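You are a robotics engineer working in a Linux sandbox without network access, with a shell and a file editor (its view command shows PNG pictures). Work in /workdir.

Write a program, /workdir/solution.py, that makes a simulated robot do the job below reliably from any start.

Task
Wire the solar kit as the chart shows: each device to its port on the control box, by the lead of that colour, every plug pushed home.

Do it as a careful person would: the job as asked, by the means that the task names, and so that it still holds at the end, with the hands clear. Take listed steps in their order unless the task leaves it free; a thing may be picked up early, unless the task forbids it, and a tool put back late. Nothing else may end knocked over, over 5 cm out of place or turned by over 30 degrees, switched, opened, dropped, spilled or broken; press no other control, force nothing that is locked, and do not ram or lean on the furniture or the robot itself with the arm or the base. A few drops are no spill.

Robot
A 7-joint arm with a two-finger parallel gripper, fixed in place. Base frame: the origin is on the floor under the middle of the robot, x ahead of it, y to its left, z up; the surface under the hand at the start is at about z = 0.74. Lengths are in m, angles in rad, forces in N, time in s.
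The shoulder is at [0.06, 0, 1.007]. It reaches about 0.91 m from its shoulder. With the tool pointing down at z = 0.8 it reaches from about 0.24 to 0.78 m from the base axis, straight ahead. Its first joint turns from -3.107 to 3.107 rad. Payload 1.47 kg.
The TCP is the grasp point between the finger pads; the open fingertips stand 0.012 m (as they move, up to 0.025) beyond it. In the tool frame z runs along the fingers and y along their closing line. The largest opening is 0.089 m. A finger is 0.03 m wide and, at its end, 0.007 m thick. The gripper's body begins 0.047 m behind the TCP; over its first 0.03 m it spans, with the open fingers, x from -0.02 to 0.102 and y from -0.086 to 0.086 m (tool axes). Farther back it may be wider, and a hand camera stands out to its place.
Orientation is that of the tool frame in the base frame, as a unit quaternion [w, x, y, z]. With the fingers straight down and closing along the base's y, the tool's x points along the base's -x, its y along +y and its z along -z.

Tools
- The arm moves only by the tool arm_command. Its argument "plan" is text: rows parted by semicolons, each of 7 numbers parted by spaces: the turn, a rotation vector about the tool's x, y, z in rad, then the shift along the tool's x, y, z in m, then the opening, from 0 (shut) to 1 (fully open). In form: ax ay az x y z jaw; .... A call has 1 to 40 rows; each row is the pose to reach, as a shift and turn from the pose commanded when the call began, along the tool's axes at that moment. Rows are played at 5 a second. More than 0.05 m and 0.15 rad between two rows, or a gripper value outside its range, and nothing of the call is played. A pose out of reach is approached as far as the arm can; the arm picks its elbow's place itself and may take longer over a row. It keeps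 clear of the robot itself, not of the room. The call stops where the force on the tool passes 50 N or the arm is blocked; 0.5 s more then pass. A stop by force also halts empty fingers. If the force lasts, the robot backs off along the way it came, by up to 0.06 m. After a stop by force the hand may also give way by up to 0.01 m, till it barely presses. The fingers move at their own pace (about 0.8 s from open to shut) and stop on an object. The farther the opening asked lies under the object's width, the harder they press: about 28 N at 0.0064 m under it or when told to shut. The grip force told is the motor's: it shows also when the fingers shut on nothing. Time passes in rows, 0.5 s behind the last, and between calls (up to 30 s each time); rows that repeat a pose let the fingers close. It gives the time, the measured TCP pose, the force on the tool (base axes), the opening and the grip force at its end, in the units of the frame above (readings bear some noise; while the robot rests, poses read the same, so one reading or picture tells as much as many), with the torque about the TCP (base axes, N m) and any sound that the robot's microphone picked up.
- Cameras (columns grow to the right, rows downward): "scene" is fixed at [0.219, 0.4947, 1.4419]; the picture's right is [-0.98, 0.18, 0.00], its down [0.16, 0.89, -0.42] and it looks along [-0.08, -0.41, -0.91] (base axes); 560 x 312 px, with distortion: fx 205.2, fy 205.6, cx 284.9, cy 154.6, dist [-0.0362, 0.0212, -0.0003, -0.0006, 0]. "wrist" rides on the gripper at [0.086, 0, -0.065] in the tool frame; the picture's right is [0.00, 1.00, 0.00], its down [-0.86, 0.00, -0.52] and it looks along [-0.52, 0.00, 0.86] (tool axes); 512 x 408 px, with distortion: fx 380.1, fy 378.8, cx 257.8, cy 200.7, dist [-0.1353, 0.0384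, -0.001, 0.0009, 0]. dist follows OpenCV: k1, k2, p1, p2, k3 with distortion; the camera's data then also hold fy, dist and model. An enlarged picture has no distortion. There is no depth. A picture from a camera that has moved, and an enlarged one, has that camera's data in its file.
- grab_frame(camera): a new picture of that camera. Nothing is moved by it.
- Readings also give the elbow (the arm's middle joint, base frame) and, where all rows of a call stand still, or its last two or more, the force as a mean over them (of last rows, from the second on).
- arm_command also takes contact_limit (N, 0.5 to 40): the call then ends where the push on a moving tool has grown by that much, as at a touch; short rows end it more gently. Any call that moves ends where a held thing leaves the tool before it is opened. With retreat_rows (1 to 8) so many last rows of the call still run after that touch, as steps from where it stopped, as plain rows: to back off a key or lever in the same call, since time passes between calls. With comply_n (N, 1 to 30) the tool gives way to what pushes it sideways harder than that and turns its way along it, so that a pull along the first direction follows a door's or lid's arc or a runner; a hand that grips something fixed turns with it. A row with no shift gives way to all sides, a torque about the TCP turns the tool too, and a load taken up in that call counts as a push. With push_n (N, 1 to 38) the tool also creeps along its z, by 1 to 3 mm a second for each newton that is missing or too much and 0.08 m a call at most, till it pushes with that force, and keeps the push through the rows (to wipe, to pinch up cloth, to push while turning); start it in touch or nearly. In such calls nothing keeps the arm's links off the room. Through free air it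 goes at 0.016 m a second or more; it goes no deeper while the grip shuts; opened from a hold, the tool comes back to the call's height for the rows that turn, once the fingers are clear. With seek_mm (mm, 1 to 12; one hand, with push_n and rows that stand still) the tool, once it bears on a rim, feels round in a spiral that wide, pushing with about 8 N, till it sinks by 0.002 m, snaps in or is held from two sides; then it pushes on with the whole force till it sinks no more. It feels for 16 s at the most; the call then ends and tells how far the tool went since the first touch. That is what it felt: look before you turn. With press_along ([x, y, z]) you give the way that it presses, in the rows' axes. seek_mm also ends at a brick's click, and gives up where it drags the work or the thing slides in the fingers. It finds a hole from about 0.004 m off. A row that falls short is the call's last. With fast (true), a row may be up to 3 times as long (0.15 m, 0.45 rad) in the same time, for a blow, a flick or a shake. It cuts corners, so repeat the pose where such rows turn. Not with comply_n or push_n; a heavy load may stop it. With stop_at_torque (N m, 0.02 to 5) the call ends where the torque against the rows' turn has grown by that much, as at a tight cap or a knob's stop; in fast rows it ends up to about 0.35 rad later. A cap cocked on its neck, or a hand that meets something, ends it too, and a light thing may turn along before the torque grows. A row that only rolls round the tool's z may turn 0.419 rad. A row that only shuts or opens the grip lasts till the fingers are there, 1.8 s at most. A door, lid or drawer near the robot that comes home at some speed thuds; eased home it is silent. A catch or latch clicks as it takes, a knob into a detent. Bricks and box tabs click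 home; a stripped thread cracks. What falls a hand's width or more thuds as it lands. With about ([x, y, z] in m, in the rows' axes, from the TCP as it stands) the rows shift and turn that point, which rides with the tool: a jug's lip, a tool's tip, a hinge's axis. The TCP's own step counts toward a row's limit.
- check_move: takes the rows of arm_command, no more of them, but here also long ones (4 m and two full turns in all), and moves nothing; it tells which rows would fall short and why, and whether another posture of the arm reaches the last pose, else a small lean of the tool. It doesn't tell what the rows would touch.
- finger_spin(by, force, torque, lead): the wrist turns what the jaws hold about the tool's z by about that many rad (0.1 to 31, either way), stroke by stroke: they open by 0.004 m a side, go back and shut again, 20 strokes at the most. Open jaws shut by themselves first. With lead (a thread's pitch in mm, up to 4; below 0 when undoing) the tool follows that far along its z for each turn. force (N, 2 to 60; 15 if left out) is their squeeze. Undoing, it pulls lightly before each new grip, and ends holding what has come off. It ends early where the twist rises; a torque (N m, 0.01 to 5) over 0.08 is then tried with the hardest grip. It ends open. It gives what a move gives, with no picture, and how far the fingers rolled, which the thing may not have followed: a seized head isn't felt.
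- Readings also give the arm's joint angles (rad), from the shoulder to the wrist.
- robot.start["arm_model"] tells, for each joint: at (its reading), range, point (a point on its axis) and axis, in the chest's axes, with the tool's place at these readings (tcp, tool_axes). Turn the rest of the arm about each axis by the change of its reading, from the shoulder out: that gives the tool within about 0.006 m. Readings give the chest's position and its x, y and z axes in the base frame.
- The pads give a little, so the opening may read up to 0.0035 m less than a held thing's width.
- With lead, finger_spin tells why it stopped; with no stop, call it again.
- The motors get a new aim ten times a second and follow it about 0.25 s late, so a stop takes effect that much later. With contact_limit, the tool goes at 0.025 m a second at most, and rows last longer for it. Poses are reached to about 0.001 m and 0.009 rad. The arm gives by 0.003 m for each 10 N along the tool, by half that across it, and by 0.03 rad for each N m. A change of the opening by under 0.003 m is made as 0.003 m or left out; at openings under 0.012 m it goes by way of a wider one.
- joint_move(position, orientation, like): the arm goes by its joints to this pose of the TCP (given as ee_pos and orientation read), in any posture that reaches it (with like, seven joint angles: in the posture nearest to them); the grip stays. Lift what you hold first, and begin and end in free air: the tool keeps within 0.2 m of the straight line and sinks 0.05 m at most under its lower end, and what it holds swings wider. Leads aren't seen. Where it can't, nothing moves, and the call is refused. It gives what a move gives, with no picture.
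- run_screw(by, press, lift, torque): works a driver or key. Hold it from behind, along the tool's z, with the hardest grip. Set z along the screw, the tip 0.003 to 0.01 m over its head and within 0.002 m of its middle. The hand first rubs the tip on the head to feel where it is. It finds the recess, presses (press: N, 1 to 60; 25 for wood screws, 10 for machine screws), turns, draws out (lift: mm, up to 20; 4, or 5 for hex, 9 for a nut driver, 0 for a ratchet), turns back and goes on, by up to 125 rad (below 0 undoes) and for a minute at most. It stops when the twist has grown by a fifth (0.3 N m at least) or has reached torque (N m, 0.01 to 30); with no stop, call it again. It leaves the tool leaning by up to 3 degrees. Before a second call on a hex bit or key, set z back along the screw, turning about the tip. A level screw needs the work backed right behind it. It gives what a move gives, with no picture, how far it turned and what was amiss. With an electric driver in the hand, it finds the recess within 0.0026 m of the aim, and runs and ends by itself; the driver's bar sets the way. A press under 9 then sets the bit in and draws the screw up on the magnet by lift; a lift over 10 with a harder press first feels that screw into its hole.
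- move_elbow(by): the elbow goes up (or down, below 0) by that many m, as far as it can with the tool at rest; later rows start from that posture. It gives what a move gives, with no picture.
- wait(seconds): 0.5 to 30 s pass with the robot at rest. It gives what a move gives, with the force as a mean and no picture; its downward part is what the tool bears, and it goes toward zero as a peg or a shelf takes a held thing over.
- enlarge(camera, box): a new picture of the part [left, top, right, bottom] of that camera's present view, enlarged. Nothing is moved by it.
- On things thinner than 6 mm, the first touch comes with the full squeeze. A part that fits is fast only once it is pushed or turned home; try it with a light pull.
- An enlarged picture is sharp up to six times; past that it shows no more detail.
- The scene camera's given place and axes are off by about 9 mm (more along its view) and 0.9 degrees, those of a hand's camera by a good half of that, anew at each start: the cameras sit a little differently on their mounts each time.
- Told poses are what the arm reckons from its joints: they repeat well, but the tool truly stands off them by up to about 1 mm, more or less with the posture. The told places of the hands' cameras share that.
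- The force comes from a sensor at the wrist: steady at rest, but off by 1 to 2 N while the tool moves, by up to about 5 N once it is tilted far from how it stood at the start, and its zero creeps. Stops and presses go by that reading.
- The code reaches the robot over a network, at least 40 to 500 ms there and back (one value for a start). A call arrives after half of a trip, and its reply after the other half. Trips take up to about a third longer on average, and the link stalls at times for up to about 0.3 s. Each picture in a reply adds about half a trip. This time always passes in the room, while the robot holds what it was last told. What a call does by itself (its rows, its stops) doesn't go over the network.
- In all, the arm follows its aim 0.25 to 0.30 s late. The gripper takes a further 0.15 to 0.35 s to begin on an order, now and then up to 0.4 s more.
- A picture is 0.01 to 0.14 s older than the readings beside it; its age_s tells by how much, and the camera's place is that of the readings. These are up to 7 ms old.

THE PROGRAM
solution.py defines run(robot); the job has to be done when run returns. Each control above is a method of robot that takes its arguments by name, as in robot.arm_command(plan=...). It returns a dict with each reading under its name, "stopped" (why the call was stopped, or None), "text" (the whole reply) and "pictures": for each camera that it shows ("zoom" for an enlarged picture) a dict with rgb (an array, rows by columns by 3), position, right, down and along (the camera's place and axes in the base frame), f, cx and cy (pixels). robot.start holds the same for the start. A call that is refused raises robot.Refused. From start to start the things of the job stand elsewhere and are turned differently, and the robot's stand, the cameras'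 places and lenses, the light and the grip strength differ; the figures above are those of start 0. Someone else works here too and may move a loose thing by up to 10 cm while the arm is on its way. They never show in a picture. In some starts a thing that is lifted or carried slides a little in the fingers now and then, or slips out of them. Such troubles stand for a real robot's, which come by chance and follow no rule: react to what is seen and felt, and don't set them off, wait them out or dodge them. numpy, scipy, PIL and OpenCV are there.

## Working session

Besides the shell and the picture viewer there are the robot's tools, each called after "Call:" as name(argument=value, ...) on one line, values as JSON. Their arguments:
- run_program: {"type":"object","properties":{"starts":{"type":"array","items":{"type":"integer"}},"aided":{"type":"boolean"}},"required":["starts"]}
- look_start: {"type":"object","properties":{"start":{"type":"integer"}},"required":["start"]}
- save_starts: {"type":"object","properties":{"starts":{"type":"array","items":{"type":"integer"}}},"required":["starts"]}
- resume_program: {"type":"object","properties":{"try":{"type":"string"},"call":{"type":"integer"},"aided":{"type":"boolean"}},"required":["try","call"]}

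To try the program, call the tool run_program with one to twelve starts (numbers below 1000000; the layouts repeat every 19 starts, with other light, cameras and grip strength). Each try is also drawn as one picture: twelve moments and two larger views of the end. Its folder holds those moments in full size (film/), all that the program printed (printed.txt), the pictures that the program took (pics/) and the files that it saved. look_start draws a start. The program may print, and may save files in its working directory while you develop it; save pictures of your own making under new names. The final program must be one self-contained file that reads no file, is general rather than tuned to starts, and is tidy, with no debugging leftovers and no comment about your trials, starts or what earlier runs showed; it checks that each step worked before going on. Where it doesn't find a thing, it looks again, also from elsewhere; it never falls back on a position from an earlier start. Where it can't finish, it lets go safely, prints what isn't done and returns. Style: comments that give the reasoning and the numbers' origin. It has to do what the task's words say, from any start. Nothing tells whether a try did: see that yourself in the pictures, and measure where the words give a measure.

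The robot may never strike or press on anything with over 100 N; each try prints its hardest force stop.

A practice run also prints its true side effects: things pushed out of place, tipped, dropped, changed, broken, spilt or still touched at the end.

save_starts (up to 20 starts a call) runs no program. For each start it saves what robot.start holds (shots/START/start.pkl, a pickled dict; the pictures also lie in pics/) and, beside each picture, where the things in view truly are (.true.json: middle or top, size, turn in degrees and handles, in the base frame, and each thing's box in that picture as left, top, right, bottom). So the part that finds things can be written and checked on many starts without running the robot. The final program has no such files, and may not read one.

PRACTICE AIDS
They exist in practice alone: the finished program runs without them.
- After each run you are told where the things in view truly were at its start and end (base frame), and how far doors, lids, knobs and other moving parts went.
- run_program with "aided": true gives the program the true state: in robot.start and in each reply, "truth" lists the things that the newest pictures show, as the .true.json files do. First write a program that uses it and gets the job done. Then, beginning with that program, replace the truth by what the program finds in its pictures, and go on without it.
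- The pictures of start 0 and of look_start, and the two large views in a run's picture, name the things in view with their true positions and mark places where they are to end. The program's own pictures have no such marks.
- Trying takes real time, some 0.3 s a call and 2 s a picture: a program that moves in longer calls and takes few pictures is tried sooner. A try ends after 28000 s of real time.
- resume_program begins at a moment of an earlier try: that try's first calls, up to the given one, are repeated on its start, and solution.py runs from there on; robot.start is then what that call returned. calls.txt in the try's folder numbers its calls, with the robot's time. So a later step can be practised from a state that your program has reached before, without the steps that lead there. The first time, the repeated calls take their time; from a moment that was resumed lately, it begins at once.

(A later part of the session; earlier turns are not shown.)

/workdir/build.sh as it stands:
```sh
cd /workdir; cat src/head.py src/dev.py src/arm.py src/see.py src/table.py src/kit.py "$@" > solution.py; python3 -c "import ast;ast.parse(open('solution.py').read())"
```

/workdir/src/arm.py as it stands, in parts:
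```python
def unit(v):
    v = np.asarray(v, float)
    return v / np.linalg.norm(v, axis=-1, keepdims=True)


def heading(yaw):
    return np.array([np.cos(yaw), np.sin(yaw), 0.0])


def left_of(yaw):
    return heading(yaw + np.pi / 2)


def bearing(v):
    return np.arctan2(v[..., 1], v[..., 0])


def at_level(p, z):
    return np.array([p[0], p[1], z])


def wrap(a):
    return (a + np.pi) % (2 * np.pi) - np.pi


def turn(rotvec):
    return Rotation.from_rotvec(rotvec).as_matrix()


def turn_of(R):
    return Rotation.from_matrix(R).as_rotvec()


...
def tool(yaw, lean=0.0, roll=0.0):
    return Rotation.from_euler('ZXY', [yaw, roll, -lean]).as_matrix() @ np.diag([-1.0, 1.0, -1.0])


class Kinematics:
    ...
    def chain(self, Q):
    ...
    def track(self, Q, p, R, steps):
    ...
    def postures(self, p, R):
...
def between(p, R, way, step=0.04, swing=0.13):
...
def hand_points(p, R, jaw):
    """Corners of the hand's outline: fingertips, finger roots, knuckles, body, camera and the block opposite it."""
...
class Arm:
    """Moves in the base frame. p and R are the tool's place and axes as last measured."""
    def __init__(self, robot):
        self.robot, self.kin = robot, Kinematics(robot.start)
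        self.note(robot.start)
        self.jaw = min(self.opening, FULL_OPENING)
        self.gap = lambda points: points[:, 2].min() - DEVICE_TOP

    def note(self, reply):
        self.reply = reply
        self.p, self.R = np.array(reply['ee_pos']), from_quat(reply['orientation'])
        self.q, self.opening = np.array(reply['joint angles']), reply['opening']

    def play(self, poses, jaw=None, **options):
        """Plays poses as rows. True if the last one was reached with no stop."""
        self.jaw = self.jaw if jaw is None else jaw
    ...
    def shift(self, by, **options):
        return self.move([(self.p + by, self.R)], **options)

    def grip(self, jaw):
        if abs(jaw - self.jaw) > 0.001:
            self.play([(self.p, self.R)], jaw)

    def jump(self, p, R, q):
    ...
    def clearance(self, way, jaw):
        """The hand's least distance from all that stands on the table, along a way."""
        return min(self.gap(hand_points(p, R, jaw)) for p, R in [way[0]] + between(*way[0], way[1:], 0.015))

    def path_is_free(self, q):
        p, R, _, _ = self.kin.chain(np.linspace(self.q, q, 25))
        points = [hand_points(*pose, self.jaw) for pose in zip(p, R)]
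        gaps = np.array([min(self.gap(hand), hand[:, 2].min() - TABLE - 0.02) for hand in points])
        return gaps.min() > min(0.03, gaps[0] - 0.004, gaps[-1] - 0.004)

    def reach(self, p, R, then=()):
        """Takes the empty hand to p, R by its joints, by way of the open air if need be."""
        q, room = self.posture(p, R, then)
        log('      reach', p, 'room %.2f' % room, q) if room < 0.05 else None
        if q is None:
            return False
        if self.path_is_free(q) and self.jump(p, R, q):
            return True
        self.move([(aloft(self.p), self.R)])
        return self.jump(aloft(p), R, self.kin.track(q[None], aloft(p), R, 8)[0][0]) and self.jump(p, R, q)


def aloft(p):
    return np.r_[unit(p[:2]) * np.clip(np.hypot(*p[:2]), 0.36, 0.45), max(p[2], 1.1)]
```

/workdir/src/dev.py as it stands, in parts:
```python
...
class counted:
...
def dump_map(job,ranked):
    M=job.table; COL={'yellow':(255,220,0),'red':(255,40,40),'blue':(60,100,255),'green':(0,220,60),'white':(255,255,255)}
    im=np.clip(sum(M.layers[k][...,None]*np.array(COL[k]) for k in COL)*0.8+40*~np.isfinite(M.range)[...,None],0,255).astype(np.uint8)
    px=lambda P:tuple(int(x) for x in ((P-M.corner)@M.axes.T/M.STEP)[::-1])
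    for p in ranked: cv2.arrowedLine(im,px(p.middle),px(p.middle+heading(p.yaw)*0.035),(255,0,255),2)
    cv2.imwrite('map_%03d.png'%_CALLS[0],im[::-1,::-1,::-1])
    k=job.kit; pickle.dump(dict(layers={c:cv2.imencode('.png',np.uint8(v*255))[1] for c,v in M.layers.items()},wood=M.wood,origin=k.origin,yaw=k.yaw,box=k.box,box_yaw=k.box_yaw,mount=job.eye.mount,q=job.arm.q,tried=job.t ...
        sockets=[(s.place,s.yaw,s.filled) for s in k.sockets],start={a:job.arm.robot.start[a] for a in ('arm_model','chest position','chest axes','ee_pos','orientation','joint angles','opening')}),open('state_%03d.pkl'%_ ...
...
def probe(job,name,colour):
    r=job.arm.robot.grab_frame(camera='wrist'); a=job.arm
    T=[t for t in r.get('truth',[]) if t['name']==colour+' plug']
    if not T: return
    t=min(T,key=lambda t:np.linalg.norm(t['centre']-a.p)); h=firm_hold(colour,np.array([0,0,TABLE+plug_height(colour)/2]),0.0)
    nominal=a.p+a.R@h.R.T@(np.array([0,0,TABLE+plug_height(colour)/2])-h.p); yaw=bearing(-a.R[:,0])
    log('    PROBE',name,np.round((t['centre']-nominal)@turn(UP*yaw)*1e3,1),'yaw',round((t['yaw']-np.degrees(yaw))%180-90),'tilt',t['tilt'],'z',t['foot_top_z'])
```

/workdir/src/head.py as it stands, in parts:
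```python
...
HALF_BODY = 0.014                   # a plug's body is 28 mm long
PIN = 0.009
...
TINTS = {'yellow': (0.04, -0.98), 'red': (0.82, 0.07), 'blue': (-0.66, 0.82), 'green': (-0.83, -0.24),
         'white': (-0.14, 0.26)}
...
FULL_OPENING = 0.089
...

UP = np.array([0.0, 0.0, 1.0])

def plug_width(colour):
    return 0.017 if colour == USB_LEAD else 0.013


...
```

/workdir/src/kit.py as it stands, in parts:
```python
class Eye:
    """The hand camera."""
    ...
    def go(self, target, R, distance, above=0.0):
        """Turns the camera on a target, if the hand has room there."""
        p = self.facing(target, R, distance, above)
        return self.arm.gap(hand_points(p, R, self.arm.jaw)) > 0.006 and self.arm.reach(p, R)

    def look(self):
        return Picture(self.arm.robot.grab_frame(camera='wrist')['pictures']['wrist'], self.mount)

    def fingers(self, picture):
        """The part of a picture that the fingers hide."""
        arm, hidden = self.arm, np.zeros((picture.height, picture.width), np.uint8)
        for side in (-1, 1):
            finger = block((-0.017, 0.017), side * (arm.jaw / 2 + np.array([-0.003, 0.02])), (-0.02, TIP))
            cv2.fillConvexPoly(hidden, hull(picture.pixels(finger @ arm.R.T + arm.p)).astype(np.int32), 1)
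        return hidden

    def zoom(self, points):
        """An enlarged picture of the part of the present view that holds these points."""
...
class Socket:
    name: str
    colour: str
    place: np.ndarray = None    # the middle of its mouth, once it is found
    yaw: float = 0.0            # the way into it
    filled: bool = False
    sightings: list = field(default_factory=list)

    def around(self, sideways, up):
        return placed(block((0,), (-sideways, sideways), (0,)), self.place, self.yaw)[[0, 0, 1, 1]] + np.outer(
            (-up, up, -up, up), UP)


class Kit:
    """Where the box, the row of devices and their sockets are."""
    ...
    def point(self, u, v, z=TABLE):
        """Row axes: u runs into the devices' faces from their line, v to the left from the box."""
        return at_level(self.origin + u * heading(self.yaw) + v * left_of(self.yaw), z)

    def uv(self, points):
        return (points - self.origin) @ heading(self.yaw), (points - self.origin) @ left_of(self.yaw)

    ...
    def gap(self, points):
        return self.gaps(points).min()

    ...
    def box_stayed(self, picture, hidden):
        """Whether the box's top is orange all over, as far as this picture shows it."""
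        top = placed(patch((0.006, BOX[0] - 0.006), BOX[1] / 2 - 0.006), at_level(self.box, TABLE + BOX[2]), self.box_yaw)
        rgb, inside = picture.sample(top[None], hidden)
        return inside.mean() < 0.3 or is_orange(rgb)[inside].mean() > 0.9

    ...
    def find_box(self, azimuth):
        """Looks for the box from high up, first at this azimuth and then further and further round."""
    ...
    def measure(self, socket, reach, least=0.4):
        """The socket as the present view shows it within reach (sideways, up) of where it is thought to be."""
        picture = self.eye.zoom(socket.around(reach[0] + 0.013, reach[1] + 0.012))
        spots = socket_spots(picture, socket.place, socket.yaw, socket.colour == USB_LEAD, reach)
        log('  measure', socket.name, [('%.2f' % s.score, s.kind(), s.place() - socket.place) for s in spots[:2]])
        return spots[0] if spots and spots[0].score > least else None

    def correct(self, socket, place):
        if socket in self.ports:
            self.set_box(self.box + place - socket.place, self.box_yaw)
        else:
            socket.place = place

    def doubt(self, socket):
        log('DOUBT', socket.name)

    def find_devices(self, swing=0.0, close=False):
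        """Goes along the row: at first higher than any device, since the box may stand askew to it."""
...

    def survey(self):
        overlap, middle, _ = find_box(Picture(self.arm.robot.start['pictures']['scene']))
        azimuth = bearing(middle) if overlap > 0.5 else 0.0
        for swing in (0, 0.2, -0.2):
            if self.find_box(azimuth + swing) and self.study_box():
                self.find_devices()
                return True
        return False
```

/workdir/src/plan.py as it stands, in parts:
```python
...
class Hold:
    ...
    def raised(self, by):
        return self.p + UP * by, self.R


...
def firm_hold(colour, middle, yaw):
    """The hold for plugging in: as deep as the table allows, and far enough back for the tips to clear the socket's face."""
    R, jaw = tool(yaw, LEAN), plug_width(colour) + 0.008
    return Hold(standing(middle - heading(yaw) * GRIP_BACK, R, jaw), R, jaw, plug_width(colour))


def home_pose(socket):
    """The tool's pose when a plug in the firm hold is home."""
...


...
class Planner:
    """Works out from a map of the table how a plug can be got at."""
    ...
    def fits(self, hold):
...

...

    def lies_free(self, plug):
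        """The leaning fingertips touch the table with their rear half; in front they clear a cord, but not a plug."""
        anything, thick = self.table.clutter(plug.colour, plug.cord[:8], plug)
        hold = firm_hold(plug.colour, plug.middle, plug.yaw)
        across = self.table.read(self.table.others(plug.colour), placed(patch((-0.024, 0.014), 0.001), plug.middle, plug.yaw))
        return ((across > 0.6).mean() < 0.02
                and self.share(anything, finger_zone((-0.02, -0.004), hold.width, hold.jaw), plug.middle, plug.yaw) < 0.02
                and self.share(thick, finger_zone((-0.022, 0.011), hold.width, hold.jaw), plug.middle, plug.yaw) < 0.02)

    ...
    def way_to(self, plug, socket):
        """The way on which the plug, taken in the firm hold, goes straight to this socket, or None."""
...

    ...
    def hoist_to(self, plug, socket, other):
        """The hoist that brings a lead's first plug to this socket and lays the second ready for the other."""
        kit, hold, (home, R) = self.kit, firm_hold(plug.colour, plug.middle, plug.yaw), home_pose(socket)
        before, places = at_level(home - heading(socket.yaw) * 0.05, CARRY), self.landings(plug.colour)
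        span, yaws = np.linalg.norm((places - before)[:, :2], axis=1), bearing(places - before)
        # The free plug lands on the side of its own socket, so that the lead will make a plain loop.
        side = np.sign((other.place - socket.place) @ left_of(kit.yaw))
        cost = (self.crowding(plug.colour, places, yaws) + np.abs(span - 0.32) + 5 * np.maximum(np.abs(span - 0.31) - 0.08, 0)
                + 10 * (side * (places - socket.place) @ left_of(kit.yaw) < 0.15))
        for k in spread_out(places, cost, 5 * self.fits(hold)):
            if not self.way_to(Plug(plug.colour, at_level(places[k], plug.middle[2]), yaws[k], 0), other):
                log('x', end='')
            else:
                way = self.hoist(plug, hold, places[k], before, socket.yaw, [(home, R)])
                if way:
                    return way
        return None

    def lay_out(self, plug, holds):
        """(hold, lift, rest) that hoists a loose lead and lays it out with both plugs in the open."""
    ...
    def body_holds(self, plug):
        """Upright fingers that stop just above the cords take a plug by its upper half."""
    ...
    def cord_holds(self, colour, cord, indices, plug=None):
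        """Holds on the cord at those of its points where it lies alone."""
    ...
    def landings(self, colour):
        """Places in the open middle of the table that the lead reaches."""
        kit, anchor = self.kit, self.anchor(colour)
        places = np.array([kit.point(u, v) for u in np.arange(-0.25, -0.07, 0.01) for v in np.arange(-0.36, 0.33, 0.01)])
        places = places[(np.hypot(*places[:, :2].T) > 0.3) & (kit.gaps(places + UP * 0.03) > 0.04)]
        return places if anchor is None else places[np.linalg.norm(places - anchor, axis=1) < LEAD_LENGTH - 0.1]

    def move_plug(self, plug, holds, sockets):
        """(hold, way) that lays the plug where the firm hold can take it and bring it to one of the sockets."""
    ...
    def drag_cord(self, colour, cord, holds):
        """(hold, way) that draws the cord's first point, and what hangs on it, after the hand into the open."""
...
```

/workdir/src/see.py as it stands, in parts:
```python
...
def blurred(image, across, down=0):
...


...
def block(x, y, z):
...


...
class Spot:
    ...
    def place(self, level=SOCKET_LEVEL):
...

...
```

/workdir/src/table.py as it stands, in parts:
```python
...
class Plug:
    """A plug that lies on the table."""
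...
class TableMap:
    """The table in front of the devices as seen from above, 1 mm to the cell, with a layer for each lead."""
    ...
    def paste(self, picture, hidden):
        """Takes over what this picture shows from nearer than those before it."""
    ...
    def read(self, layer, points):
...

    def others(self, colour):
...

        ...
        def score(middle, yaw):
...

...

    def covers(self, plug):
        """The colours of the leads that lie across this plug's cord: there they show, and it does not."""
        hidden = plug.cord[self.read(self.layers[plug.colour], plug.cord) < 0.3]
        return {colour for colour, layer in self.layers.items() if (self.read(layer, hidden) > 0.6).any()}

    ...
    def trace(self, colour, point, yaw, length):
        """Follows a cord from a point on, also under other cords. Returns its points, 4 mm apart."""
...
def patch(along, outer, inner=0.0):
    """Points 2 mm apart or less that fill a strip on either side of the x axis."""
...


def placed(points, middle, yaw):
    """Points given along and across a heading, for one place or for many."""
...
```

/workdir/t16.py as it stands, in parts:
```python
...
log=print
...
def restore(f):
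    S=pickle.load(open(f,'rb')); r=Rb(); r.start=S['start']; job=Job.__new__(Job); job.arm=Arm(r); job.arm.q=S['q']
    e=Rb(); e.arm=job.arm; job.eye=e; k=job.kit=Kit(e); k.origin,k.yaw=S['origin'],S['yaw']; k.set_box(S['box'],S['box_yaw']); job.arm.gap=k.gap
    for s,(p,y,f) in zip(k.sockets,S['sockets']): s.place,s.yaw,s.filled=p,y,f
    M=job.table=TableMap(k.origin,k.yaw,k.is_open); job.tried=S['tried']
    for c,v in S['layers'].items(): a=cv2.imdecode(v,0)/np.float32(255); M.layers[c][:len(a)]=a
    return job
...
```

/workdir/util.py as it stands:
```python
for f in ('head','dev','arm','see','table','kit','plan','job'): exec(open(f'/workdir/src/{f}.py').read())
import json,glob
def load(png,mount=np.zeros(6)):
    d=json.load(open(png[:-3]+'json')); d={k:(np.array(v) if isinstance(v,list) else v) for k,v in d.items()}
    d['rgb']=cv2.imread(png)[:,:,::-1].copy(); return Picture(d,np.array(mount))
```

```bash
cd /workdir && cp -r src src_023 && cat > src/job.py <<'EOF'


class Job:
    """Wires one plug after another, and maps the table anew before each, since every move shifts the cords."""

    def __init__(self, robot):
        self.arm = Arm(robot)
        self.eye = Eye(self.arm)
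        self.kit = Kit(self.eye)
        self.table = None
        # Where plugs went home, from where they were expected to, in socket axes. The sag is there from the outset.
        self.aims = [UP * PIN_SAG] * 2
        self.tried = []         # (what, colour, where), so that what doesn't help isn't done over and over
        self.refused = []       # (colour, where it was laid) of each plug that a port did not take

    def open_sockets(self, colour):
        return [socket for socket in self.kit.sockets if socket.colour == colour and not socket.filled]

    def map_table(self):
        """Maps the table from three places. Returns whether the box still stands where it stood."""
        kit, arm, stayed = self.kit, self.arm, True
        self.table = TableMap(kit.origin, kit.yaw, kit.is_open)
        for v in sorted((0.22, -0.03, -0.28), reverse=bool(kit.uv(arm.p)[1] > 0)):
            target = kit.point(-0.18, v)
            # The last joint ends where the tool faces straight out; the hand stays on its present side of that.
            askew = wrap(kit.yaw - bearing(target))
            yaw = bearing(target) + (min(askew, 0.2) if arm.q[6] < 0 else max(askew, -0.2))
            if self.eye.go(target, tool(yaw, -0.25), 0.44, 0.12) or self.eye.go(target, tool(yaw), 0.4, 0.3):
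                arm.grip(FULL_OPENING)
                picture = self.eye.look()
                hidden = self.eye.fingers(picture)
                self.table.paste(picture, hidden)
                stayed &= kit.box_stayed(picture, hidden)
        return stayed

    def fit_plug(self, colour, pose, spread, rear_only=False):
        middle, axes = pose(np.zeros(len(spread)))
        picture = self.eye.zoom(middle + block((-0.034, 0.028), (-0.02, 0.02), (-0.012, 0.012)) @ axes.T)
        x, mismatch = fit_plug(picture, colour, self.table.wood, pose, np.array(spread), rear_only)
        log('    fit', x, 'mismatch %.2f' % mismatch, 'call', _CALLS[0])
        return x, mismatch

    # Taking, carrying and laying down.

    def lower(self, hold):
        """Puts the fingertips down. Returns how far above the table they were stopped."""
        self.arm.move([hold.raised(0.03), hold.raised(hold.tips + 0.016)], jaw=hold.jaw)
        self.arm.move([hold.raised(hold.tips or -0.003)], step=0.003, contact_limit=3)
        height = self.arm.p[2] - hold.p[2]
        log('    lowered %.4f' % height, np.round(self.arm.force, 1))
        if self.arm.reply['stopped']:
            self.arm.shift(UP * 0.0004)
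        return height

    def holds(self, width):
        return abs(self.arm.opening - width) < 0.0025 and self.arm.opening > 0.002

    def let_go(self, jaw):
        self.arm.grip(jaw)
        self.arm.shift(UP * 0.07)

    def take(self, hold):
        """Shuts the fingers only if they got all the way down, and keeps only what has the right width."""
        if self.lower(hold) < hold.tips + 0.0025 + 0.002 * (hold.tips > 0):
            self.arm.grip(0)
            log('    opening %.4f' % self.arm.opening)
            if self.holds(hold.width):
                return True
        self.let_go(hold.jaw)
        return False

    def carry(self, way):
        """Gently, so that a cord that is caught stops the hand before it pulls a plug out, which takes 5 N or more."""
        arm, rows = self.arm, between(self.arm.p, self.arm.R, way, 0.035)
        for _ in range(4):
            zero = arm.force
            if arm.play(rows, contact_limit=5):
                return True
            # A plug that only jerked past another cord leaves no force behind.
            if arm.opening < 0.002 or np.linalg.norm(arm.force - zero) > 3.5:
                break
            nearest = np.argmin([np.linalg.norm(p - arm.p) + 0.1 * np.linalg.norm(turn_of(R.T @ arm.R)) for p, R in rows])
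            rows = between(arm.p, arm.R, rows[min(nearest + 1, len(rows) - 1):], 0.036, 0.135)
        return False

    def bring(self, way, rest):
        """Carries the lead along the way; after a hoist it hangs free, and the rest needs no feeling."""
        arrived = self.carry(way[1:])
        if arrived and rest:
            self.arm.move(rest[:3])
            self.arm.robot.wait(seconds=1.5)        # till it has stopped swinging
            return self.arm.move(rest[3:])
        return arrived

    def lay_down(self, hold, p, R):
        """Lays what the hand still holds on the table at p; if the cord holds it back, where it gets to."""
        if self.holds(hold.width):
            p = at_level(p, hold.p[2])
            self.carry([(at_level(p, max(self.arm.p[2], p[2] + 0.03)), R), (p + UP * (hold.tips + 0.012), R)])
            self.arm.move([(at_level(self.arm.p, p[2] + hold.tips + 0.001), self.arm.R)], step=0.004, contact_limit=3)
        self.let_go(hold.jaw + 0.004)

    def lay_elsewhere(self, hold, way, rest=()):
        self.arm.grip(hold.jaw)
        if self.arm.reach(*hold.raised(0.08), [*way, *rest]) and self.take(hold):
            arrived = self.bring(way if rest else way[:-1], rest)
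            self.lay_down(hold, *((rest or way)[-1] if arrived else way[0]))

    def rake(self, hold, pull):
        arm = self.arm
        arm.grip(0)
        if arm.reach(hold.p + UP * 0.08 + pull / 2, hold.R, [hold.raised(0), (hold.p + pull, hold.R)]):
            if self.lower(hold) < 0.006:
                arm.shift(pull, step=0.01, contact_limit=10)
                arm.shift(UP * 0.004 - unit(pull) * 0.006)
            arm.shift(UP * 0.08 + pull / 3)

    # Plugging in.

    def plug_in(self, plug, socket, way, rest=()):
        arm, colour = self.arm, plug.colour
        hold = firm_hold(colour, plug.middle, plug.yaw)
        arm.grip(hold.jaw)
        if not arm.reach(*hold.raised(0.08), [*way, *rest, home_pose(socket)]):
            return
        # A last close look, since the lead may have been moved meanwhile.
        x, mismatch = self.fit_plug(colour, lambda x: (plug.middle + (x[0], x[1], 0), turn(UP * (plug.yaw + x[2]))),
                                    (0.006, 0.006, 0.2))
        hold = firm_hold(colour, plug.middle + (x[0], x[1], 0), plug.yaw + x[2])
        if mismatch > 0.45 or self.kit.gap(hand_points(hold.p, hold.R, hold.jaw)) < 0.001 or not self.take(hold):
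            return
        # The plug sits that much lower in the fingers as they stood higher than the table allows.
        low = np.clip(arm.p[2] - hold.p[2], 0, 0.002)
        if not self.bring(way, rest):
            return self.lay_down(hold, *(way[0] if np.linalg.norm(arm.p - hold.p) < 0.3 else (arm.p, arm.R)))
        self.sight_socket(socket, (rest[2] if rest else way[0])[0])
        probe(self, 'brought', colour)
        result = 'missed'
        for step in SEARCH:
            if result == 'missed' and self.holds(hold.width):
                result = self.insert(socket, np.mean(self.aims, 0) + np.r_[0, step] * SEARCH_STEP, low)
        if result in ('home', 'half in'):
            socket.filled, socket.home = True, result == 'home'
            arm.grip(hold.jaw)
            return self.leave(socket) if socket.home else self.press_home(socket)
        back = arm.p - heading(socket.yaw) * 0.01
        self.carry([(back, arm.R), (back - heading(socket.yaw) * 0.02 + UP * 0.03, arm.R)])
        self.lay_down(hold, back - heading(socket.yaw) * 0.06, arm.R)
        if socket in self.kit.ports:
            self.refused.append((colour, arm.p))
            self.kit.find_box(bearing(self.kit.box))

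    def sight_socket(self, socket, came_from):
        """Looks past the fingers at the socket, first from the side that the cord trails to.

        If cords hide it from both sides, the place found before stands, and the push will tell.
        """
        (home, R), left = home_pose(socket), left_of(socket.yaw)
        first = 1 if (came_from - home) @ left > 0 else -1
        for side in (first, -first):
            p = home - heading(socket.yaw) * 0.035 + left * side * 0.035 + UP * 0.06
            if self.arm.clearance([(self.arm.p, self.arm.R), (p, R)], self.arm.opening) > 0.002 and self.carry([(p, R)]):
                spot = self.kit.measure(socket, (0.014, 0.01), 0.6)
                if spot:
                    return self.kit.correct(socket, spot.place())
        log('DOUBT', socket.name)

    def push(self, start, R, inward, depth, most, trial=np.inf):
        """Pushes along a line from start, step by step: 'home' at the snap, 'missed', or 'stuck' at the most force.

        A pin that has found its hole sinks by more than 0.11 mm for each newton of the trial force. The arm gives by
        about 0.5 mm for each newton and sags as it does, which would jam the pin. So each step aims anew at the
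        line, a little above it, and the line follows the push of the hole's chamfer.
        """
        arm, snaps, touch = self.arm, self.arm.snaps, None
        arm.play([(start, R)] * 2)
        zero = arm.force
        for _ in range(36):
            force = arm.force - zero
            push, gone = -force @ inward, (arm.p - start) @ inward
            log('      ', np.round((arm.p - start) @ turn(UP * bearing(inward)) * 1e3, 1), np.round(force @ turn(UP * bearing(inward)), 1))
            if arm.snaps > snaps:
                return 'home'
            if touch is None and push > 2:
                touch, start = gone, start + UP * 0.0004
            if touch is not None:
                if push > trial and gone - touch < trial * 0.00011:
                    return 'missed'
                start = start + np.clip((force + push * inward) * 0.00015, -0.0004, 0.0004)
            # If the hand gets well past the pin's length, the box is sliding, or the plug in the fingers.
            if push > most or gone > (depth + 0.004 if touch is None else touch + PIN + 0.002):
                break
            arm.play([(start + inward * (gone + 0.0018), R)] * 2)
        return 'missed' if touch is None else 'stuck'

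    def insert(self, socket, aim, low):
        """One try at a socket: 'home' or 'half in', or, with the pin drawn back again, 'missed' or 'too stiff'."""
        arm, (home, R), inward, axes = self.arm, home_pose(socket), heading(socket.yaw), turn(UP * socket.yaw)
        home, port = home + UP * low, socket in self.kit.ports
        start = home + axes @ aim - inward * (PIN + 0.006)
        if np.linalg.norm(arm.p - start) > 0.02:
            # From above, between the plugs beside it.
            before = start - inward * 0.003
            if not arm.move([(before + UP * 0.03, R), (before, R)], contact_limit=6):
                return 'missed'
        arm.move([(start, R)])
        zero = arm.force
        result = self.push(start, R, inward, PIN + 0.006, *((BOX_HOLDS, 9) if port else (GRIP_HOLDS, 14)))
        log('    insert', result, 'end', np.round((arm.p - home) @ axes * 1e3, 1), 'aim', aim, 'call', _CALLS[0])
        probe(self, 'pushed', socket.colour)
        if result == 'home':
            self.aims.append((arm.p - home) @ axes * (0, 1, 1))
        # The push is taken off first, so that the hand doesn't jump when it lets go.
        arm.shift(inward * min((arm.force - zero) @ inward, 0) * 0.0004)
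        if result == 'home' or result == 'stuck' and not port:
            return 'home' if result == 'home' else 'half in'
        for _ in range(14):
            gone = (arm.p - start) @ inward
            log('      out', np.round((arm.p - start) @ axes * 1e3, 1), np.round((arm.force - zero) @ axes, 1)) if result == 'stuck' else None
            if gone < 0.002 and (arm.force - zero) @ inward < 3:
                return 'missed' if result == 'missed' else 'too stiff'
            arm.play([(start + inward * (gone - 0.003), R)] * 2)
        arm.shift(inward * (arm.force - zero) @ inward * 0.0004)
        return 'half in'

    def press_home(self, socket):
        """Pushes on the plug's shoulders, with the fingers on either side of its strain relief: there they can't slip."""
        arm, (home, R), inward = self.arm, home_pose(socket), heading(socket.yaw)
        # The fingers' front corners, 24 mm ahead of the shoulders in the firm hold, get behind them and level with the pin.
        start = home + turn(UP * socket.yaw) @ np.mean(self.aims, 0) - inward * (0.024 + PIN) - UP * 0.0025
        arm.grip(plug_width(socket.colour) + 0.008)
        if (np.linalg.norm(arm.p - home) < 0.02 or arm.reach(start + UP * 0.06, R, [(start, R), (home, R)])) \
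                and arm.move([(start, R)], step=0.006, contact_limit=5):
            arm.grip(0.0095)
            zero = arm.force
            result = self.push(start, R, inward, PIN, BOX_HOLDS if socket in self.kit.ports else 38)
            log('    insert pressed-' + result, 'call', _CALLS[0])
            socket.home = result == 'home'
            arm.shift(inward * (min((arm.force - zero) @ inward, 0) * 0.0004 - 0.003))
            arm.grip(plug_width(socket.colour) + 0.008)
        self.leave(socket)

    def leave(self, socket):
        arm, inward = self.arm, heading(socket.yaw)
        arm.move([(arm.p + UP * 0.02 - inward * 0.006, arm.R), (arm.p + UP * 0.06 - inward * 0.025, arm.R)])

    def stands_out(self, socket):
        """How far the plug in this socket is from home, as the present view shows it; None if none shows."""
        inward, axes = heading(socket.yaw), turn(UP * socket.yaw)
        x, mismatch = self.fit_plug(socket.colour, lambda x: (socket.place - inward * HALF_BODY + axes @ (-x[0], x[1], 0), axes),
                                    (0.005, 0.003), rear_only=True)
        return x[0] if mismatch < 0.6 else None

    def inspect(self):
        """Looks at every plug that is in, and presses those that may not be home. False if one has come out."""
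        kit, outs, all_in = self.kit, {}, True
        self.arm.grip(0.03)
        for socket in sorted((socket for socket in kit.sockets if socket.filled), key=lambda socket: kit.uv(socket.place)[1]):
            if self.eye.go(socket.place, tool(socket.yaw, 0.2), 0.2) or self.eye.go(socket.place, tool(socket.yaw, 0.3), 0.26):
                out = self.stands_out(socket)
                log('check', socket.name, out)
                if out is not None:
                    outs[socket] = out
                elif kit.measure(socket, (0.008, 0.006), 0.7):
                    socket.filled = socket.home = all_in = False
        # The box creeps by a few millimetres as it is pushed, so its plugs are measured against each other.
        row = np.median([out for socket, out in outs.items() if socket in kit.ports and socket.home] or [0])
        for socket, out in outs.items():
            out -= row * (socket in kit.ports)
            socket.home = out < (0.004 if socket.home else 0.0015)
        for socket in kit.sockets:
            if socket.filled and not socket.home:
                log('NOTE press', socket.name)
                self.press_home(socket)
        return all_in

    # Choosing what to do next.

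    def options(self, plan, plug):
        """What can be done with this plug: (cost, what, how often at one place, planning, action).

        A lead's first plug goes to the box. One of the two may be stiffer than the box can stand without sliding;
        if that shows, the other is still free to take its place, and the devices stand firm against either.
        """
        sockets = self.open_sockets(plug.colour)
        near, far = range(6, min(len(plug.cord) - 4, 13), 2), range(14, len(plug.cord) - 4, 3)

        def direct():
            if len(sockets) == 1:
                way = plan.way_to(plug, sockets[0])
                return way and (plug, sockets[0], way)
            way = plan.hoist_to(plug, *sockets)
            return way and (plug, sockets[0], *way)

        def move(holds):
            return plan.move_plug(plug, holds, sockets) if len(sockets) == 1 else plan.lay_out(plug, holds)

        def cord(points):
            return plan.cord_holds(plug.colour, plug.cord, points, plug)

        if plug.score > 0:
            if plan.lies_free(plug):
                yield 0.0, 'plug in', 3, direct, self.plug_in
            if not plan.crossed(plug):
                yield 0.14, 'move by body', 1, lambda: move(plan.body_holds(plug)), self.lay_elsewhere
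            yield 0.15, 'move by cord', 1, lambda: move(cord(near)), self.lay_elsewhere
            if not plan.fits(firm_hold(plug.colour, plug.middle, plug.yaw)):
                yield 0.16, 'rake', 2, lambda: plan.rake(plug), self.rake
            yield 0.5, 'move by body', 1, lambda: move(plan.body_holds(plug)), self.lay_elsewhere
        yield 0.9, 'drag', 2, lambda: plan.drag_cord(plug.colour, plug.cord, cord(far)), self.lay_elsewhere

    def loose_plugs(self, colour):
        """The lead's free plugs. Where none shows, the ends of its cord stand for them."""
        kit, sockets = self.kit, [socket for socket in self.kit.sockets if socket.colour == colour]
        if any(socket.place is None for socket in sockets):
            return []

        def loose(plug):
            return not any(socket.filled and np.linalg.norm(plug.middle - socket.place) < 0.07
                           and (plug.score == 0 or abs(wrap(plug.yaw - socket.yaw)) < 0.6) for socket in sockets)

        plugs = [plug for plug in self.table.plugs(colour) if loose(plug) and kit.gap(plug.middle + UP * 0.025) > 0.003]
        return plugs[:len(self.open_sockets(colour))] or list(filter(loose, self.table.cord_ends(colour)))

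    def step(self):
        """Does one thing towards the job. False if there was nothing that could be done."""
        plan, options, seen = Planner(self.kit, self.table), [], []
        for colour in TINTS:
            wanted = len(self.open_sockets(colour))
            plugs = self.loose_plugs(colour) if wanted else []
            log('  ', colour, wanted, [(*np.round(self.kit.uv(p.middle), 3).tolist(), round(float(wrap(p.yaw - self.kit.yaw)), 1), round(float(p.score), 2)) for p in plugs]) if wanted else None
            seen += plugs
            distances = [-self.kit.uv(plug.middle)[0] for plug in plugs]
            refused = [place for name, place in self.refused if name == colour and wanted == 2][-1:]
            covered = any(self.open_sockets(other) for plug in plugs for other in self.table.covers(plug))
            for plug, distance in zip(plugs, distances):
                # A lead that is begun is finished. Then come those near the kit, which later loops would cover,
                # each by its outer plug, which has the more room, unless that is the one that the port did not take.
                rank = (min(distances) - 0.6 * (wanted == 1) - 0.4 * len(refused) + 0.06 * covered
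                        + 0.03 * (distance < max(distances))
                        + 0.7 * any(np.linalg.norm((plug.middle - place)[:2]) < 0.06 for place in refused))
                options += [(rank + cost, plug, *rest) for cost, *rest in self.options(plan, plug)]
        dump_map(self, seen)
        for _, plug, what, most, planning, action in sorted(options, key=lambda option: option[0]):
            often = sum((w, c) == (what, plug.colour) and np.linalg.norm(p - plug.middle) < 0.015 for w, c, p in self.tried)
            found = often < most and planning()
            if found:
                log('>>', what, plug.colour, np.array(self.kit.uv(plug.middle)), found[1].name if what == 'plug in' else '', 't', self.arm.reply['t'], 'call', _CALLS[0], 'real %.0f' % (time.time() - _T0))
                self.tried.append((what, plug.colour, plug.middle))
                action(*found)
                return True
        return False

    def work(self):
        """Ten rounds are the least; the rest is for plugs that have to be freed first, and for mishaps."""
        kit, idle = self.kit, 0
        if not kit.survey():
            return
        for _ in range(36):
            if all(socket.filled for socket in kit.sockets):
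                if self.inspect():
                    return
            elif not self.map_table():
                log('BOX MOVED')
                kit.find_box(bearing(kit.box))
            elif not self.step():
                # Nothing could be done. New pictures may show more, and what failed once may work the next time.
                idle, self.tried = idle + 1, []
                log('NOTE idle')
                if idle == 3:
                    break
                kit.find_missing()
        self.inspect()


def run(robot):
    robot = counted(robot)
    job = Job(robot)
    arm = job.arm
    try:
        job.work()
    except robot.Refused as refusal:
        print('Stopped, since the robot refused a move:', refusal)
        arm.grip(min(arm.opening + 0.008, FULL_OPENING))
    arm.move([(arm.p + UP * 0.05, arm.R), (aloft(arm.p), arm.R)])
    for socket in job.kit.sockets:
        if not socket.home:
            print('Not done: the %s lead is not %s the %s.' % (socket.colour, 'pushed home in' if socket.filled else 'in', socket.name))
    log('END', [socket.name for socket in job.kit.sockets if not socket.home], 'real %.0f' % (time.time() - _T0))
    log('TIMES', {k: (v[0], round(v[1])) for k, v in _TIMES.items()})
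EOF
python3 - <<'EOF'
import re
def sub(f,a,b):
    s=open(f).read(); assert s.count(a)==1,(f,a,s.count(a)); open(f,'w').write(s.replace(a,b))
sub('src/head.py',"UP = np.array","""# Plugging in.
BOX_HOLDS = 20                      # N; the box stands loose, and slides at this push even in its middle
GRIP_HOLDS = 28                     # N; beyond this the fingers slide along the plug
PIN_SAG = 0.0012                    # the pin hangs this much under where the hand's readings put it
SEARCH_STEP = 0.0012                # a pin finds its hole from about half of this off
SEARCH = ((0, 0), (0, 1), (0, -1), (1, 0), (-1, 0), (1, 1), (-1, 1), (1, -1), (-1, -1), (0, 2), (2, 0.5), (-2, 0.5))

UP = np.array""")
sub('src/arm.py',"""        self.robot, self.kin = robot, Kinematics(robot.start)
""","""        self.robot, self.kin, self.snaps = robot, Kinematics(robot.start), 0
""")
sub('src/arm.py',"""        self.q, self.opening = np.array(reply['joint angles']), reply['opening']
""","""        self.q, self.opening = np.array(reply['joint angles']), reply['opening']
        self.force = np.array(reply['ft_force'])
        self.snaps += 'snap' in reply['text']
""")
sub('src/arm.py',"""    def path_is_free(self, q):
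        p, R, _, _ = self.kin.chain(np.linspace(self.q, q, 25))""","""    def path_is_free(self, *postures):
        p, R, _, _ = self.kin.chain(np.linspace(*postures, 25))""")
sub('src/arm.py',"""        if self.path_is_free(q) and self.jump(p, R, q):
            return True
        self.move([(aloft(self.p), self.R)])
        return self.jump(aloft(p), R, self.kin.track(q[None], aloft(p), R, 8)[0][0]) and self.jump(p, R, q)
""","""        if self.path_is_free(self.q, q) and self.jump(p, R, q):
            return True
        self.move([(aloft(self.p), self.R)])
        if self.path_is_free(self.q, q) and self.jump(p, R, q):
            return True
        for axes in (R, tool(bearing(-R[:, 0]))):
            stops = sorted(self.kin.postures(aloft(p), axes), key=lambda via: np.abs(via - q).max() + 0.2 * np.abs(via - self.q).max())
            for via in [via for via in stops[:12] if self.path_is_free(via, q)][::3]:
                if self.jump(aloft(p), axes, via) and self.jump(p, R, q):
                    return True
        log('      NOREACH', p)
        return False
""")
sub('src/kit.py',"""    filled: bool = False
""","""    filled: bool = False        # its plug is in it
    home: bool = False          # and has been heard or seen to be home
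""")
sub('src/kit.py',"""    def doubt(self, socket):
        log('DOUBT', socket.name)

""","")
sub('src/kit.py',"""    def survey(self):
""","""    def find_missing(self):
        \"\"\"Looks for the devices that are not found yet from nearer, and from either side.\"\"\"
        for swing in (0.0, 0.4, -0.4):
            if any(device.place is None for device in self.devices):
                log('NOTE missing devices')
                self.find_devices(swing, close=True)

    def survey(self):
""")
sub('src/kit.py',"""                self.find_devices()
""","""                self.find_devices()
                self.find_missing()
""")
sub('src/plan.py',"""    def lies_free(self, plug):""","""    def crossed(self, plug):
        \"\"\"Whether another lead lies across the plug.\"\"\"
        axis = placed(patch((-0.024, 0.014), 0.001), plug.middle, plug.yaw)
        return (self.table.read(self.table.others(plug.colour), axis) > 0.6).mean() > 0.02

    def lies_free(self, plug):""")
sub('src/plan.py',"""        across = self.table.read(self.table.others(plug.colour), placed(patch((-0.024, 0.014), 0.001), plug.middle, plug.yaw))
        return ((across > 0.6).mean() < 0.02
""","""        return (not self.crossed(plug)
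""")
sub('src/plan.py',"""            if not self.way_to(Plug(plug.colour, at_level(places[k], plug.middle[2]), yaws[k], 0), other):
                log('x', end='')
            else:
""","""            if self.way_to(Plug(plug.colour, at_level(places[k], plug.middle[2]), yaws[k], 0), other):
""")
sub('src/plan.py',"np.arange(-0.25, -0.07, 0.01)","np.arange(-0.24, -0.07, 0.01)")
sub('src/table.py',"""    def covers(self, plug):""","""    def cord_ends(self, colour):
        \"\"\"Both ends of the longest stretch of this lead's cord that shows, each as a plug with no score.\"\"\"
        seeds, longest = self.cells[blurred(self.layers[colour], 1.5) > 0.55], []
        yaws = np.linspace(0, np.pi, 12, endpoint=False)
        for seed in seeds[::len(seeds) // 12 + 1]:
            yaw = yaws[self.read(self.layers[colour], placed(patch((-0.015, 0.015), 0), seed, yaws)).mean(1).argmax()]
            cord = np.vstack([self.trace(colour, seed, yaw, 0.45)[:0:-1], self.trace(colour, seed, yaw + np.pi, 0.45)])
            longest = max(longest, cord, key=len)
        ends = (longest, longest[::-1]) if len(longest) > 20 else ()
        return [Plug(colour, cord[0], bearing(cord[0] - cord[4]), 0.0, cord) for cord in ends]

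    def covers(self, plug):""")
EOF
sh build.sh src/plan.py src/job.py && cat > t17.py <<'EOF'
exec(open('t16.py').read().split("if __name__")[0])
job=restore('runs/023_start4/state_320.pkl')
for c in TINTS: print(c,[(np.round(job.kit.uv(p.middle),2).tolist(),len(p.cord)) for p in job.table.cord_ends(c)],[(np.round(job.kit.uv(p.middle),2).tolist(),round(p.score,2)) for p in job.loose_plugs(c)])
EOF
python3 t17.py
```

```text
Traceback (most recent call last):
  File "/workdir/t17.py", line 2, in <module>
    job=restore('runs/023_start4/state_320.pkl')
  File "<string>", line 6, in restore
  File "<string>", line 135, in __init__
  File "<string>", line 143, in note
KeyError: 'ft_force'
```

```bash
cd /workdir && cat > ed.py <<'EOF'
def sub(f,a,b):
    f='/workdir/src/'+f+'.py'; s=open(f).read(); assert s.count(a)==1,(f,a,s.count(a)); open(f,'w').write(s.replace(a,b))
EOF
python3 - <<'EOF'
from ed import sub
sub('job','''        """Looks at every plug that is in, and presses those that may not be home. False if one has come out."""
        kit, outs, all_in = self.kit, {}, True''','''        """Looks at every plug that is in, and presses those that may not be home. True if nothing was amiss."""
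        kit, outs = self.kit, {}''')
sub('job',"socket.filled = socket.home = all_in = False","socket.filled = socket.home = False")
sub('job','''        for socket in kit.sockets:
            if socket.filled and not socket.home:
                log('NOTE press', socket.name)
                self.press_home(socket)
        return all_in
''','''        amiss = [socket for socket in kit.sockets if not socket.home]
        for socket in amiss:
            if socket.filled:
                log('NOTE press', socket.name)
                self.press_home(socket)
        return not amiss
''')
sub('job','''        kit, idle = self.kit, 0
        if not kit.survey():
            return
        for _ in range(36):
            if all(socket.filled for socket in kit.sockets):
                if self.inspect():
                    return
''','''        kit, setbacks = self.kit, 0
        if not kit.survey():
            return
        for _ in range(36):
            if setbacks == 3:
                break
            if all(socket.filled for socket in kit.sockets):
                if self.inspect():
                    return
                setbacks += 1
''')
sub('job','''                idle, self.tried = idle + 1, []
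                log('NOTE idle')
                if idle == 3:
                    break
''','''                setbacks, self.tried = setbacks + 1, []
                log('NOTE idle')
''')
EOF
sed -i "s/r.start=S\['start'\];/r.start=dict(S['start'],ft_force=[0,0,0],text=''); /; s/job.tried=S\['tried'\]/job.tried=S['tried']; job.refused=[]/" t16.py && sed -i 's/;  job=/; job=/' t16.py && sh build.sh src/plan.py src/job.py && python3 t17.py
```

```text
yellow [([-0.01, 0.29], 133), ([-0.01, 0.09], 133)] []
red [([-0.22, -0.13], 135), ([-0.17, -0.15], 135)] [([-0.22, -0.14], np.float64(1.43)), ([-0.18, -0.17], np.float64(1.16))]
blue [([-0.24, 0.02], 134), ([-0.24, 0.02], 134)] [([-0.24, 0.03], np.float64(1.41)), ([-0.21, 0.03], np.float64(1.39))]
green [([-0.0, -0.3], 133), ([-0.01, -0.04], 133)] []
white [([-0.01, -0.09], 134), ([-0.0, -0.43], 134)] []
```

```bash
cd /workdir && python3 - <<'EOF'
from ed import sub
sub('dev',"def probe(job,name,colour):\n","def probe(job,name,colour):\n    if 'truth' not in job.arm.robot.start: return\n")
EOF
sh build.sh src/plan.py src/job.py; nproc
```

```text
2
```

Call:
run_program(starts=[20,28,31,21,22,24])

```text
start 20: the program ran to its end; ended at 1530 s after 866 calls; force stops 0; side effects: none; picture: runs/025_start20/film.png
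truly, at the start (base frame, m): yellow lead middle [0.474, 0.184, 0.742]; yellow plug middle [0.387, 0.075, 0.746], turned 151.0 degrees; yellow plug middle [0.426, 0.053, 0.746], turned 151.0 degrees; red lead middle [0.383, -0.136, 0.743]; red plug middle [0.296, -0.029, 0.746], turned 37.0 degrees; red plug middle [0.332, -0.006, 0.746], turned 30.0 degrees; blue lead middle [0.331, 0.355, 0.742]; blue plug middle [0.295, 0.22, 0.746], turned 174.0 degrees; blue plug middle [0.34, 0.216, 0.746], turned 174.0 degrees; green lead middle [0.523, 0.344, 0.761]; green plug middle [0.46, 0.228, 0.746], turned 152.0 degrees; green plug middle [0.502, 0.209, 0.746], turned 154.0 degrees; white lead middle [0.445, -0.18, 0.743]; white plug middle [0.479, -0.045, 0.745], turned -24.0 degrees; white plug middle [0.52, -0.064, 0.745], turned -23.0 degrees; control box middle [0.605, 0.129, 0.793], turned -85.0 degrees
truly, at the end (base frame, m): yellow lead middle [0.407, 0.299, 0.758]; yellow plug middle [0.529, 0.2, 0.776], turned -86.0 degrees; yellow plug middle [0.536, 0.419, 0.772], turned 110.0 degrees; red lead middle [0.41, 0.25, 0.757]; red plug middle [0.532, 0.162, 0.776], turned -86.0 degrees; red plug middle [0.54, 0.3, 0.777], turned 90.0 degrees; blue lead middle [0.421, 0.024, 0.769]; blue plug middle [0.536, 0.124, 0.776], turned -85.0 degrees; blue plug middle [0.54, -0.039, 0.776], turned 89.0 degrees; green lead middle [0.439, -0.041, 0.753]; green plug middle [0.538, 0.086, 0.776], turned -86.0 degrees; white lead middle [0.405, -0.048, 0.762]; white plug middle [0.541, 0.048, 0.776], turned 96.0 degrees; white plug middle [0.473, -0.2, 0.749], turned 131.0 degrees; control box middle [0.605, 0.129, 0.793], turned -85.0 degrees
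Not done: the yellow lead is not pushed home in the solar panel.
Not done: the white lead is not in the radio.

start 28: the program ran to its end; ended at 1073 s after 493 calls; force stops 0; side effects: none; picture: runs/025_start28/film.png
truly, at the start (base frame, m): yellow lead middle [0.375, 0.084, 0.746]; yellow plug middle [0.364, -0.055, 0.746], turned -174.0 degrees; yellow plug middle [0.408, -0.05, 0.746], turned -174.0 degrees; red lead middle [0.308, -0.259, 0.742]; red plug middle [0.277, -0.123, 0.746], turned 3.0 degrees; red plug middle [0.322, -0.12, 0.746], turned 3.0 degrees; blue lead middle [0.358, 0.191, 0.742]; blue plug middle [0.313, 0.059, 0.746], turned 170.0 degrees; blue plug middle [0.357, 0.052, 0.746], turned 170.0 degrees; green lead middle [0.514, 0.111, 0.742]; green plug middle [0.456, -0.011, 0.746], turned 156.0 degrees; green plug middle [0.497, -0.03, 0.746], turned 156.0 degrees; white lead middle [0.465, -0.308, 0.742]; white plug middle [0.481, -0.17, 0.745], turned -16.0 degrees; white plug middle [0.524, -0.182, 0.745], turned -16.0 degrees; control box middle [0.64, -0.029, 0.793], turned -100.0 degrees
truly, at the end (base frame, m): yellow lead middle [0.441, 0.152, 0.758]; yellow plug middle [0.584, 0.057, 0.776], turned -100.0 degrees; yellow plug middle [0.54, 0.27, 0.777], turned 90.0 degrees; red lead middle [0.474, 0.102, 0.766]; red plug middle [0.577, 0.02, 0.777], turned -100.0 degrees; red plug middle [0.541, 0.15, 0.776], turned 90.0 degrees; blue lead middle [0.43, -0.095, 0.76]; blue plug middle [0.571, -0.018, 0.776], turned -99.0 degrees; blue plug middle [0.54, -0.19, 0.777], turned 90.0 degrees; green lead middle [0.498, -0.215, 0.755]; green plug middle [0.54, -0.3, 0.776], turned 90.0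 degrees; green plug middle [0.565, -0.056, 0.776], turned 83.0 degrees; white lead middle [0.46, -0.259, 0.751]; white plug middle [0.559, -0.093, 0.776], turned -98.0 degrees; white plug middle [0.54, -0.43, 0.776], turned 90.0 degrees

start 31: the program ran to its end; ended at 1007 s after 441 calls; force stops 0; side effects: solar red lead a on the floor; solar red lead b on the floor; picture: runs/025_start31/film.png
truly, at the start (base frame, m): yellow lead middle [0.272, 0.327, 0.743]; yellow plug middle [0.399, 0.274, 0.746], turned -103.0 degrees; yellow plug middle [0.409, 0.318, 0.746], turned -103.0 degrees; red lead middle [0.362, 0.029, 0.726]; red plug middle [0.306, 0.155, 0.747], turned 10.0 degrees; red plug middle [0.352, 0.162, 0.747], turned 9.0 degrees; blue lead middle [0.145, 0.453, 0.742]; blue plug middle [0.175, 0.317, 0.746], turned -158.0 degrees; blue plug middle [0.216, 0.333, 0.746], turned -158.0 degrees; green lead middle [0.204, 0.585, 0.742]; green plug middle [0.298, 0.483, 0.746], turned -128.0 degrees; green plug middle [0.326, 0.518, 0.746], turned -128.0 degrees; white lead middle [0.607, 0.155, 0.742]; white plug middle [0.475, 0.201, 0.745], turned 62.0 degrees; white plug middle [0.497, 0.241, 0.745], turned 62.0 degrees; control box middle [0.498, 0.484, 0.793], turned -39.0 degrees
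truly, at the end (base frame, m): yellow lead middle [0.244, 0.482, 0.763]; yellow plug middle [0.394, 0.477, 0.776], turned -40.0 degrees; yellow plug middle [0.226, 0.608, 0.776], turned -45.0 degrees; blue lead middle [0.412, 0.264, 0.763]; blue plug middle [0.453, 0.429, 0.776], turned 142.0 degrees; blue plug middle [0.552, 0.283, 0.777], turned 139.0 degrees; green lead middle [0.477, 0.228, 0.758]; green plug middle [0.484, 0.405, 0.776], turned -38.0 degrees; green plug middle [0.63, 0.206, 0.776], turned -18.0 degrees; white lead middle [0.551, 0.181, 0.751]; white plug middle [0.513, 0.382, 0.776], turned -37.0 degrees; white plug middle [0.721, 0.114, 0.776], turned 135.0 degrees
Not done: the red lead is not in the LAMP 1 port.
Not done: the red lead is not in the round lamp.

start 21: the program ran to its end; ended at 2086 s after 916 calls; force stops 0; side effects: solar red lead a on the floor; picture: runs/025_start21/film.png
truly, at the start (base frame, m): yellow lead middle [0.224, 0.468, 0.742]; red lead middle [0.499, 0.171, 0.744]; red plug middle [0.361, 0.168, 0.746], turned 81.0 degrees; red plug middle [0.363, 0.19, 0.746], turned 93.0 degrees; blue lead middle [0.074, 0.46, 0.742]; green lead middle [0.281, 0.55, 0.742]; white lead middle [0.477, 0.231, 0.744]; white plug middle [0.39, 0.335, 0.745], turned 32.0 degrees; white plug middle [0.425, 0.363, 0.745], turned 29.0 degrees
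truly, at the end (base frame, m): yellow lead middle [0.226, 0.518, 0.757]; yellow plug middle [0.391, 0.532, 0.776], turned -55.0 degrees; yellow plug middle [0.226, 0.678, 0.776], turned 135.0 degrees; red lead middle [0.223, 0.138, 0.03]; blue lead middle [0.396, 0.324, 0.76]; blue plug middle [0.436, 0.47, 0.776], turned 126.0 degrees; blue plug middle [0.551, 0.353, 0.776], turned 134.0 degrees; green lead middle [0.462, 0.271, 0.754]; green plug middle [0.458, 0.439, 0.775], turned -55.0 degrees; green plug middle [0.629, 0.276, 0.775], turned 134.0 degrees; white lead middle [0.542, 0.17, 0.759]; white plug middle [0.611, 0.143, 0.761], turned -143.0 degrees; white plug middle [0.43, 0.246, 0.75], turned 174.0 degrees
Not done: the red lead is not in the LAMP 1 port.
Not done: the white lead is not in the USB port.
Not done: the red lead is not in the round lamp.
Not done: the white lead is not in the radio.

start 22: the program ran to its end; ended at 1082 s after 488 calls; force stops 0; side effects: none; picture: runs/025_start22/film.png
truly, at the start (base frame, m): yellow lead middle [0.411, 0.161, 0.742]; yellow plug middle [0.409, 0.021, 0.746], turned -171.0 degrees; yellow plug middle [0.454, 0.028, 0.746], turned -171.0 degrees; red lead middle [0.358, -0.238, 0.742]; red plug middle [0.274, -0.127, 0.746], turned 28.0 degrees; red plug middle [0.314, -0.106, 0.746], turned 28.0 degrees; blue lead middle [0.227, 0.172, 0.742]; blue plug middle [0.228, 0.033, 0.746], turned -171.0 degrees; blue plug middle [0.272, 0.04, 0.746], turned -171.0 degrees; green lead middle [0.393, 0.301, 0.743]; green plug middle [0.417, 0.164, 0.746], turned -161.0 degrees; green plug middle [0.46, 0.179, 0.746], turned -161.0 degrees; white lead middle [0.458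, -0.225, 0.742]; white plug middle [0.403, -0.103, 0.745], turned 22.0 degrees; white plug middle [0.445, -0.086, 0.745], turned 22.0 degrees; control box middle [0.587, 0.073, 0.793], turned -92.0 degrees
truly, at the end (base frame, m): yellow lead middle [0.431, 0.274, 0.765]; yellow plug middle [0.521, 0.152, 0.776], turned -93.0 degrees; yellow plug middle [0.489, 0.37, 0.776], turned -90.0 degrees; red lead middle [0.406, 0.22, 0.759]; red plug middle [0.519, 0.114, 0.776], turned -93.0 degrees; red plug middle [0.491, 0.25, 0.776], turned 93.0 degrees; blue lead middle [0.374, 0.005, 0.757]; blue plug middle [0.49, -0.09, 0.777], turned -91.0 degrees; blue plug middle [0.518, 0.076, 0.776], turned -92.0 degrees; green lead middle [0.402, -0.087, 0.772]; green plug middle [0.516, 0.038, 0.776], turned -92.0 degrees; green plug middle [0.491, -0.2, 0.776], turned 90.0 degrees; white lead middle [0.427, -0.167, 0.757]; white plug middle [0.514, -0.002, 0.776], turned -88.0 degrees; white plug middle [0.49, -0.33, 0.777], turned -90.0 degrees

start 24: the program ran to its end; ended at 1566 s after 971 calls; force stops 0; side effects: none; picture: runs/025_start24/film.png
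truly, at the start (base frame, m): yellow lead middle [0.279, 0.552, 0.743]; yellow plug middle [0.298, 0.419, 0.746], turned -153.0 degrees; yellow plug middle [0.352, 0.427, 0.746], turned -158.0 degrees; red lead middle [0.549, 0.112, 0.742]; red plug middle [0.429, 0.181, 0.746], turned 51.0 degrees; red plug middle [0.457, 0.216, 0.746], turned 51.0 degrees; blue lead middle [0.286, 0.396, 0.742]; blue plug middle [0.36, 0.292, 0.746], turned -155.0 degrees; blue plug middle [0.401, 0.311, 0.746], turned -155.0 degrees; green lead middle [0.297, 0.59, 0.744]; green plug middle [0.387, 0.478, 0.746], turned -126.0 degrees; green plug middle [0.419, 0.526, 0.746], turned -136.0 degrees; white lead middle [0.648, 0.237, 0.742]; white plug middle [0.526, 0.304, 0.745], turned 52.0 degrees; white plug middle [0.553, 0.34, 0.745], turned 52.0 degrees
truly, at the end (base frame, m): yellow lead middle [0.309, 0.526, 0.764]; yellow plug middle [0.296, 0.678, 0.777], turned 135.0 degrees; yellow plug middle [0.46, 0.533, 0.776], turned 128.0 degrees; red lead middle [0.321, 0.498, 0.758]; red plug middle [0.484, 0.503, 0.776], turned -52.0 degrees; red plug middle [0.382, 0.594, 0.777], turned -45.0 degrees; blue lead middle [0.471, 0.332, 0.766]; blue plug middle [0.506, 0.473, 0.776], turned -52.0 degrees; blue plug middle [0.623, 0.354, 0.777], turned 134.0 degrees; green lead middle [0.573, 0.296, 0.767]; green plug middle [0.699, 0.276, 0.776], turned 135.0 degrees; green plug middle [0.53, 0.443, 0.776], turned 128.0 degrees; white lead middle [0.608, 0.233, 0.751]; white plug middle [0.554, 0.413, 0.776], turned -51.0 degrees; white plug middle [0.792, 0.184, 0.776], turned 135.0 degrees
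```

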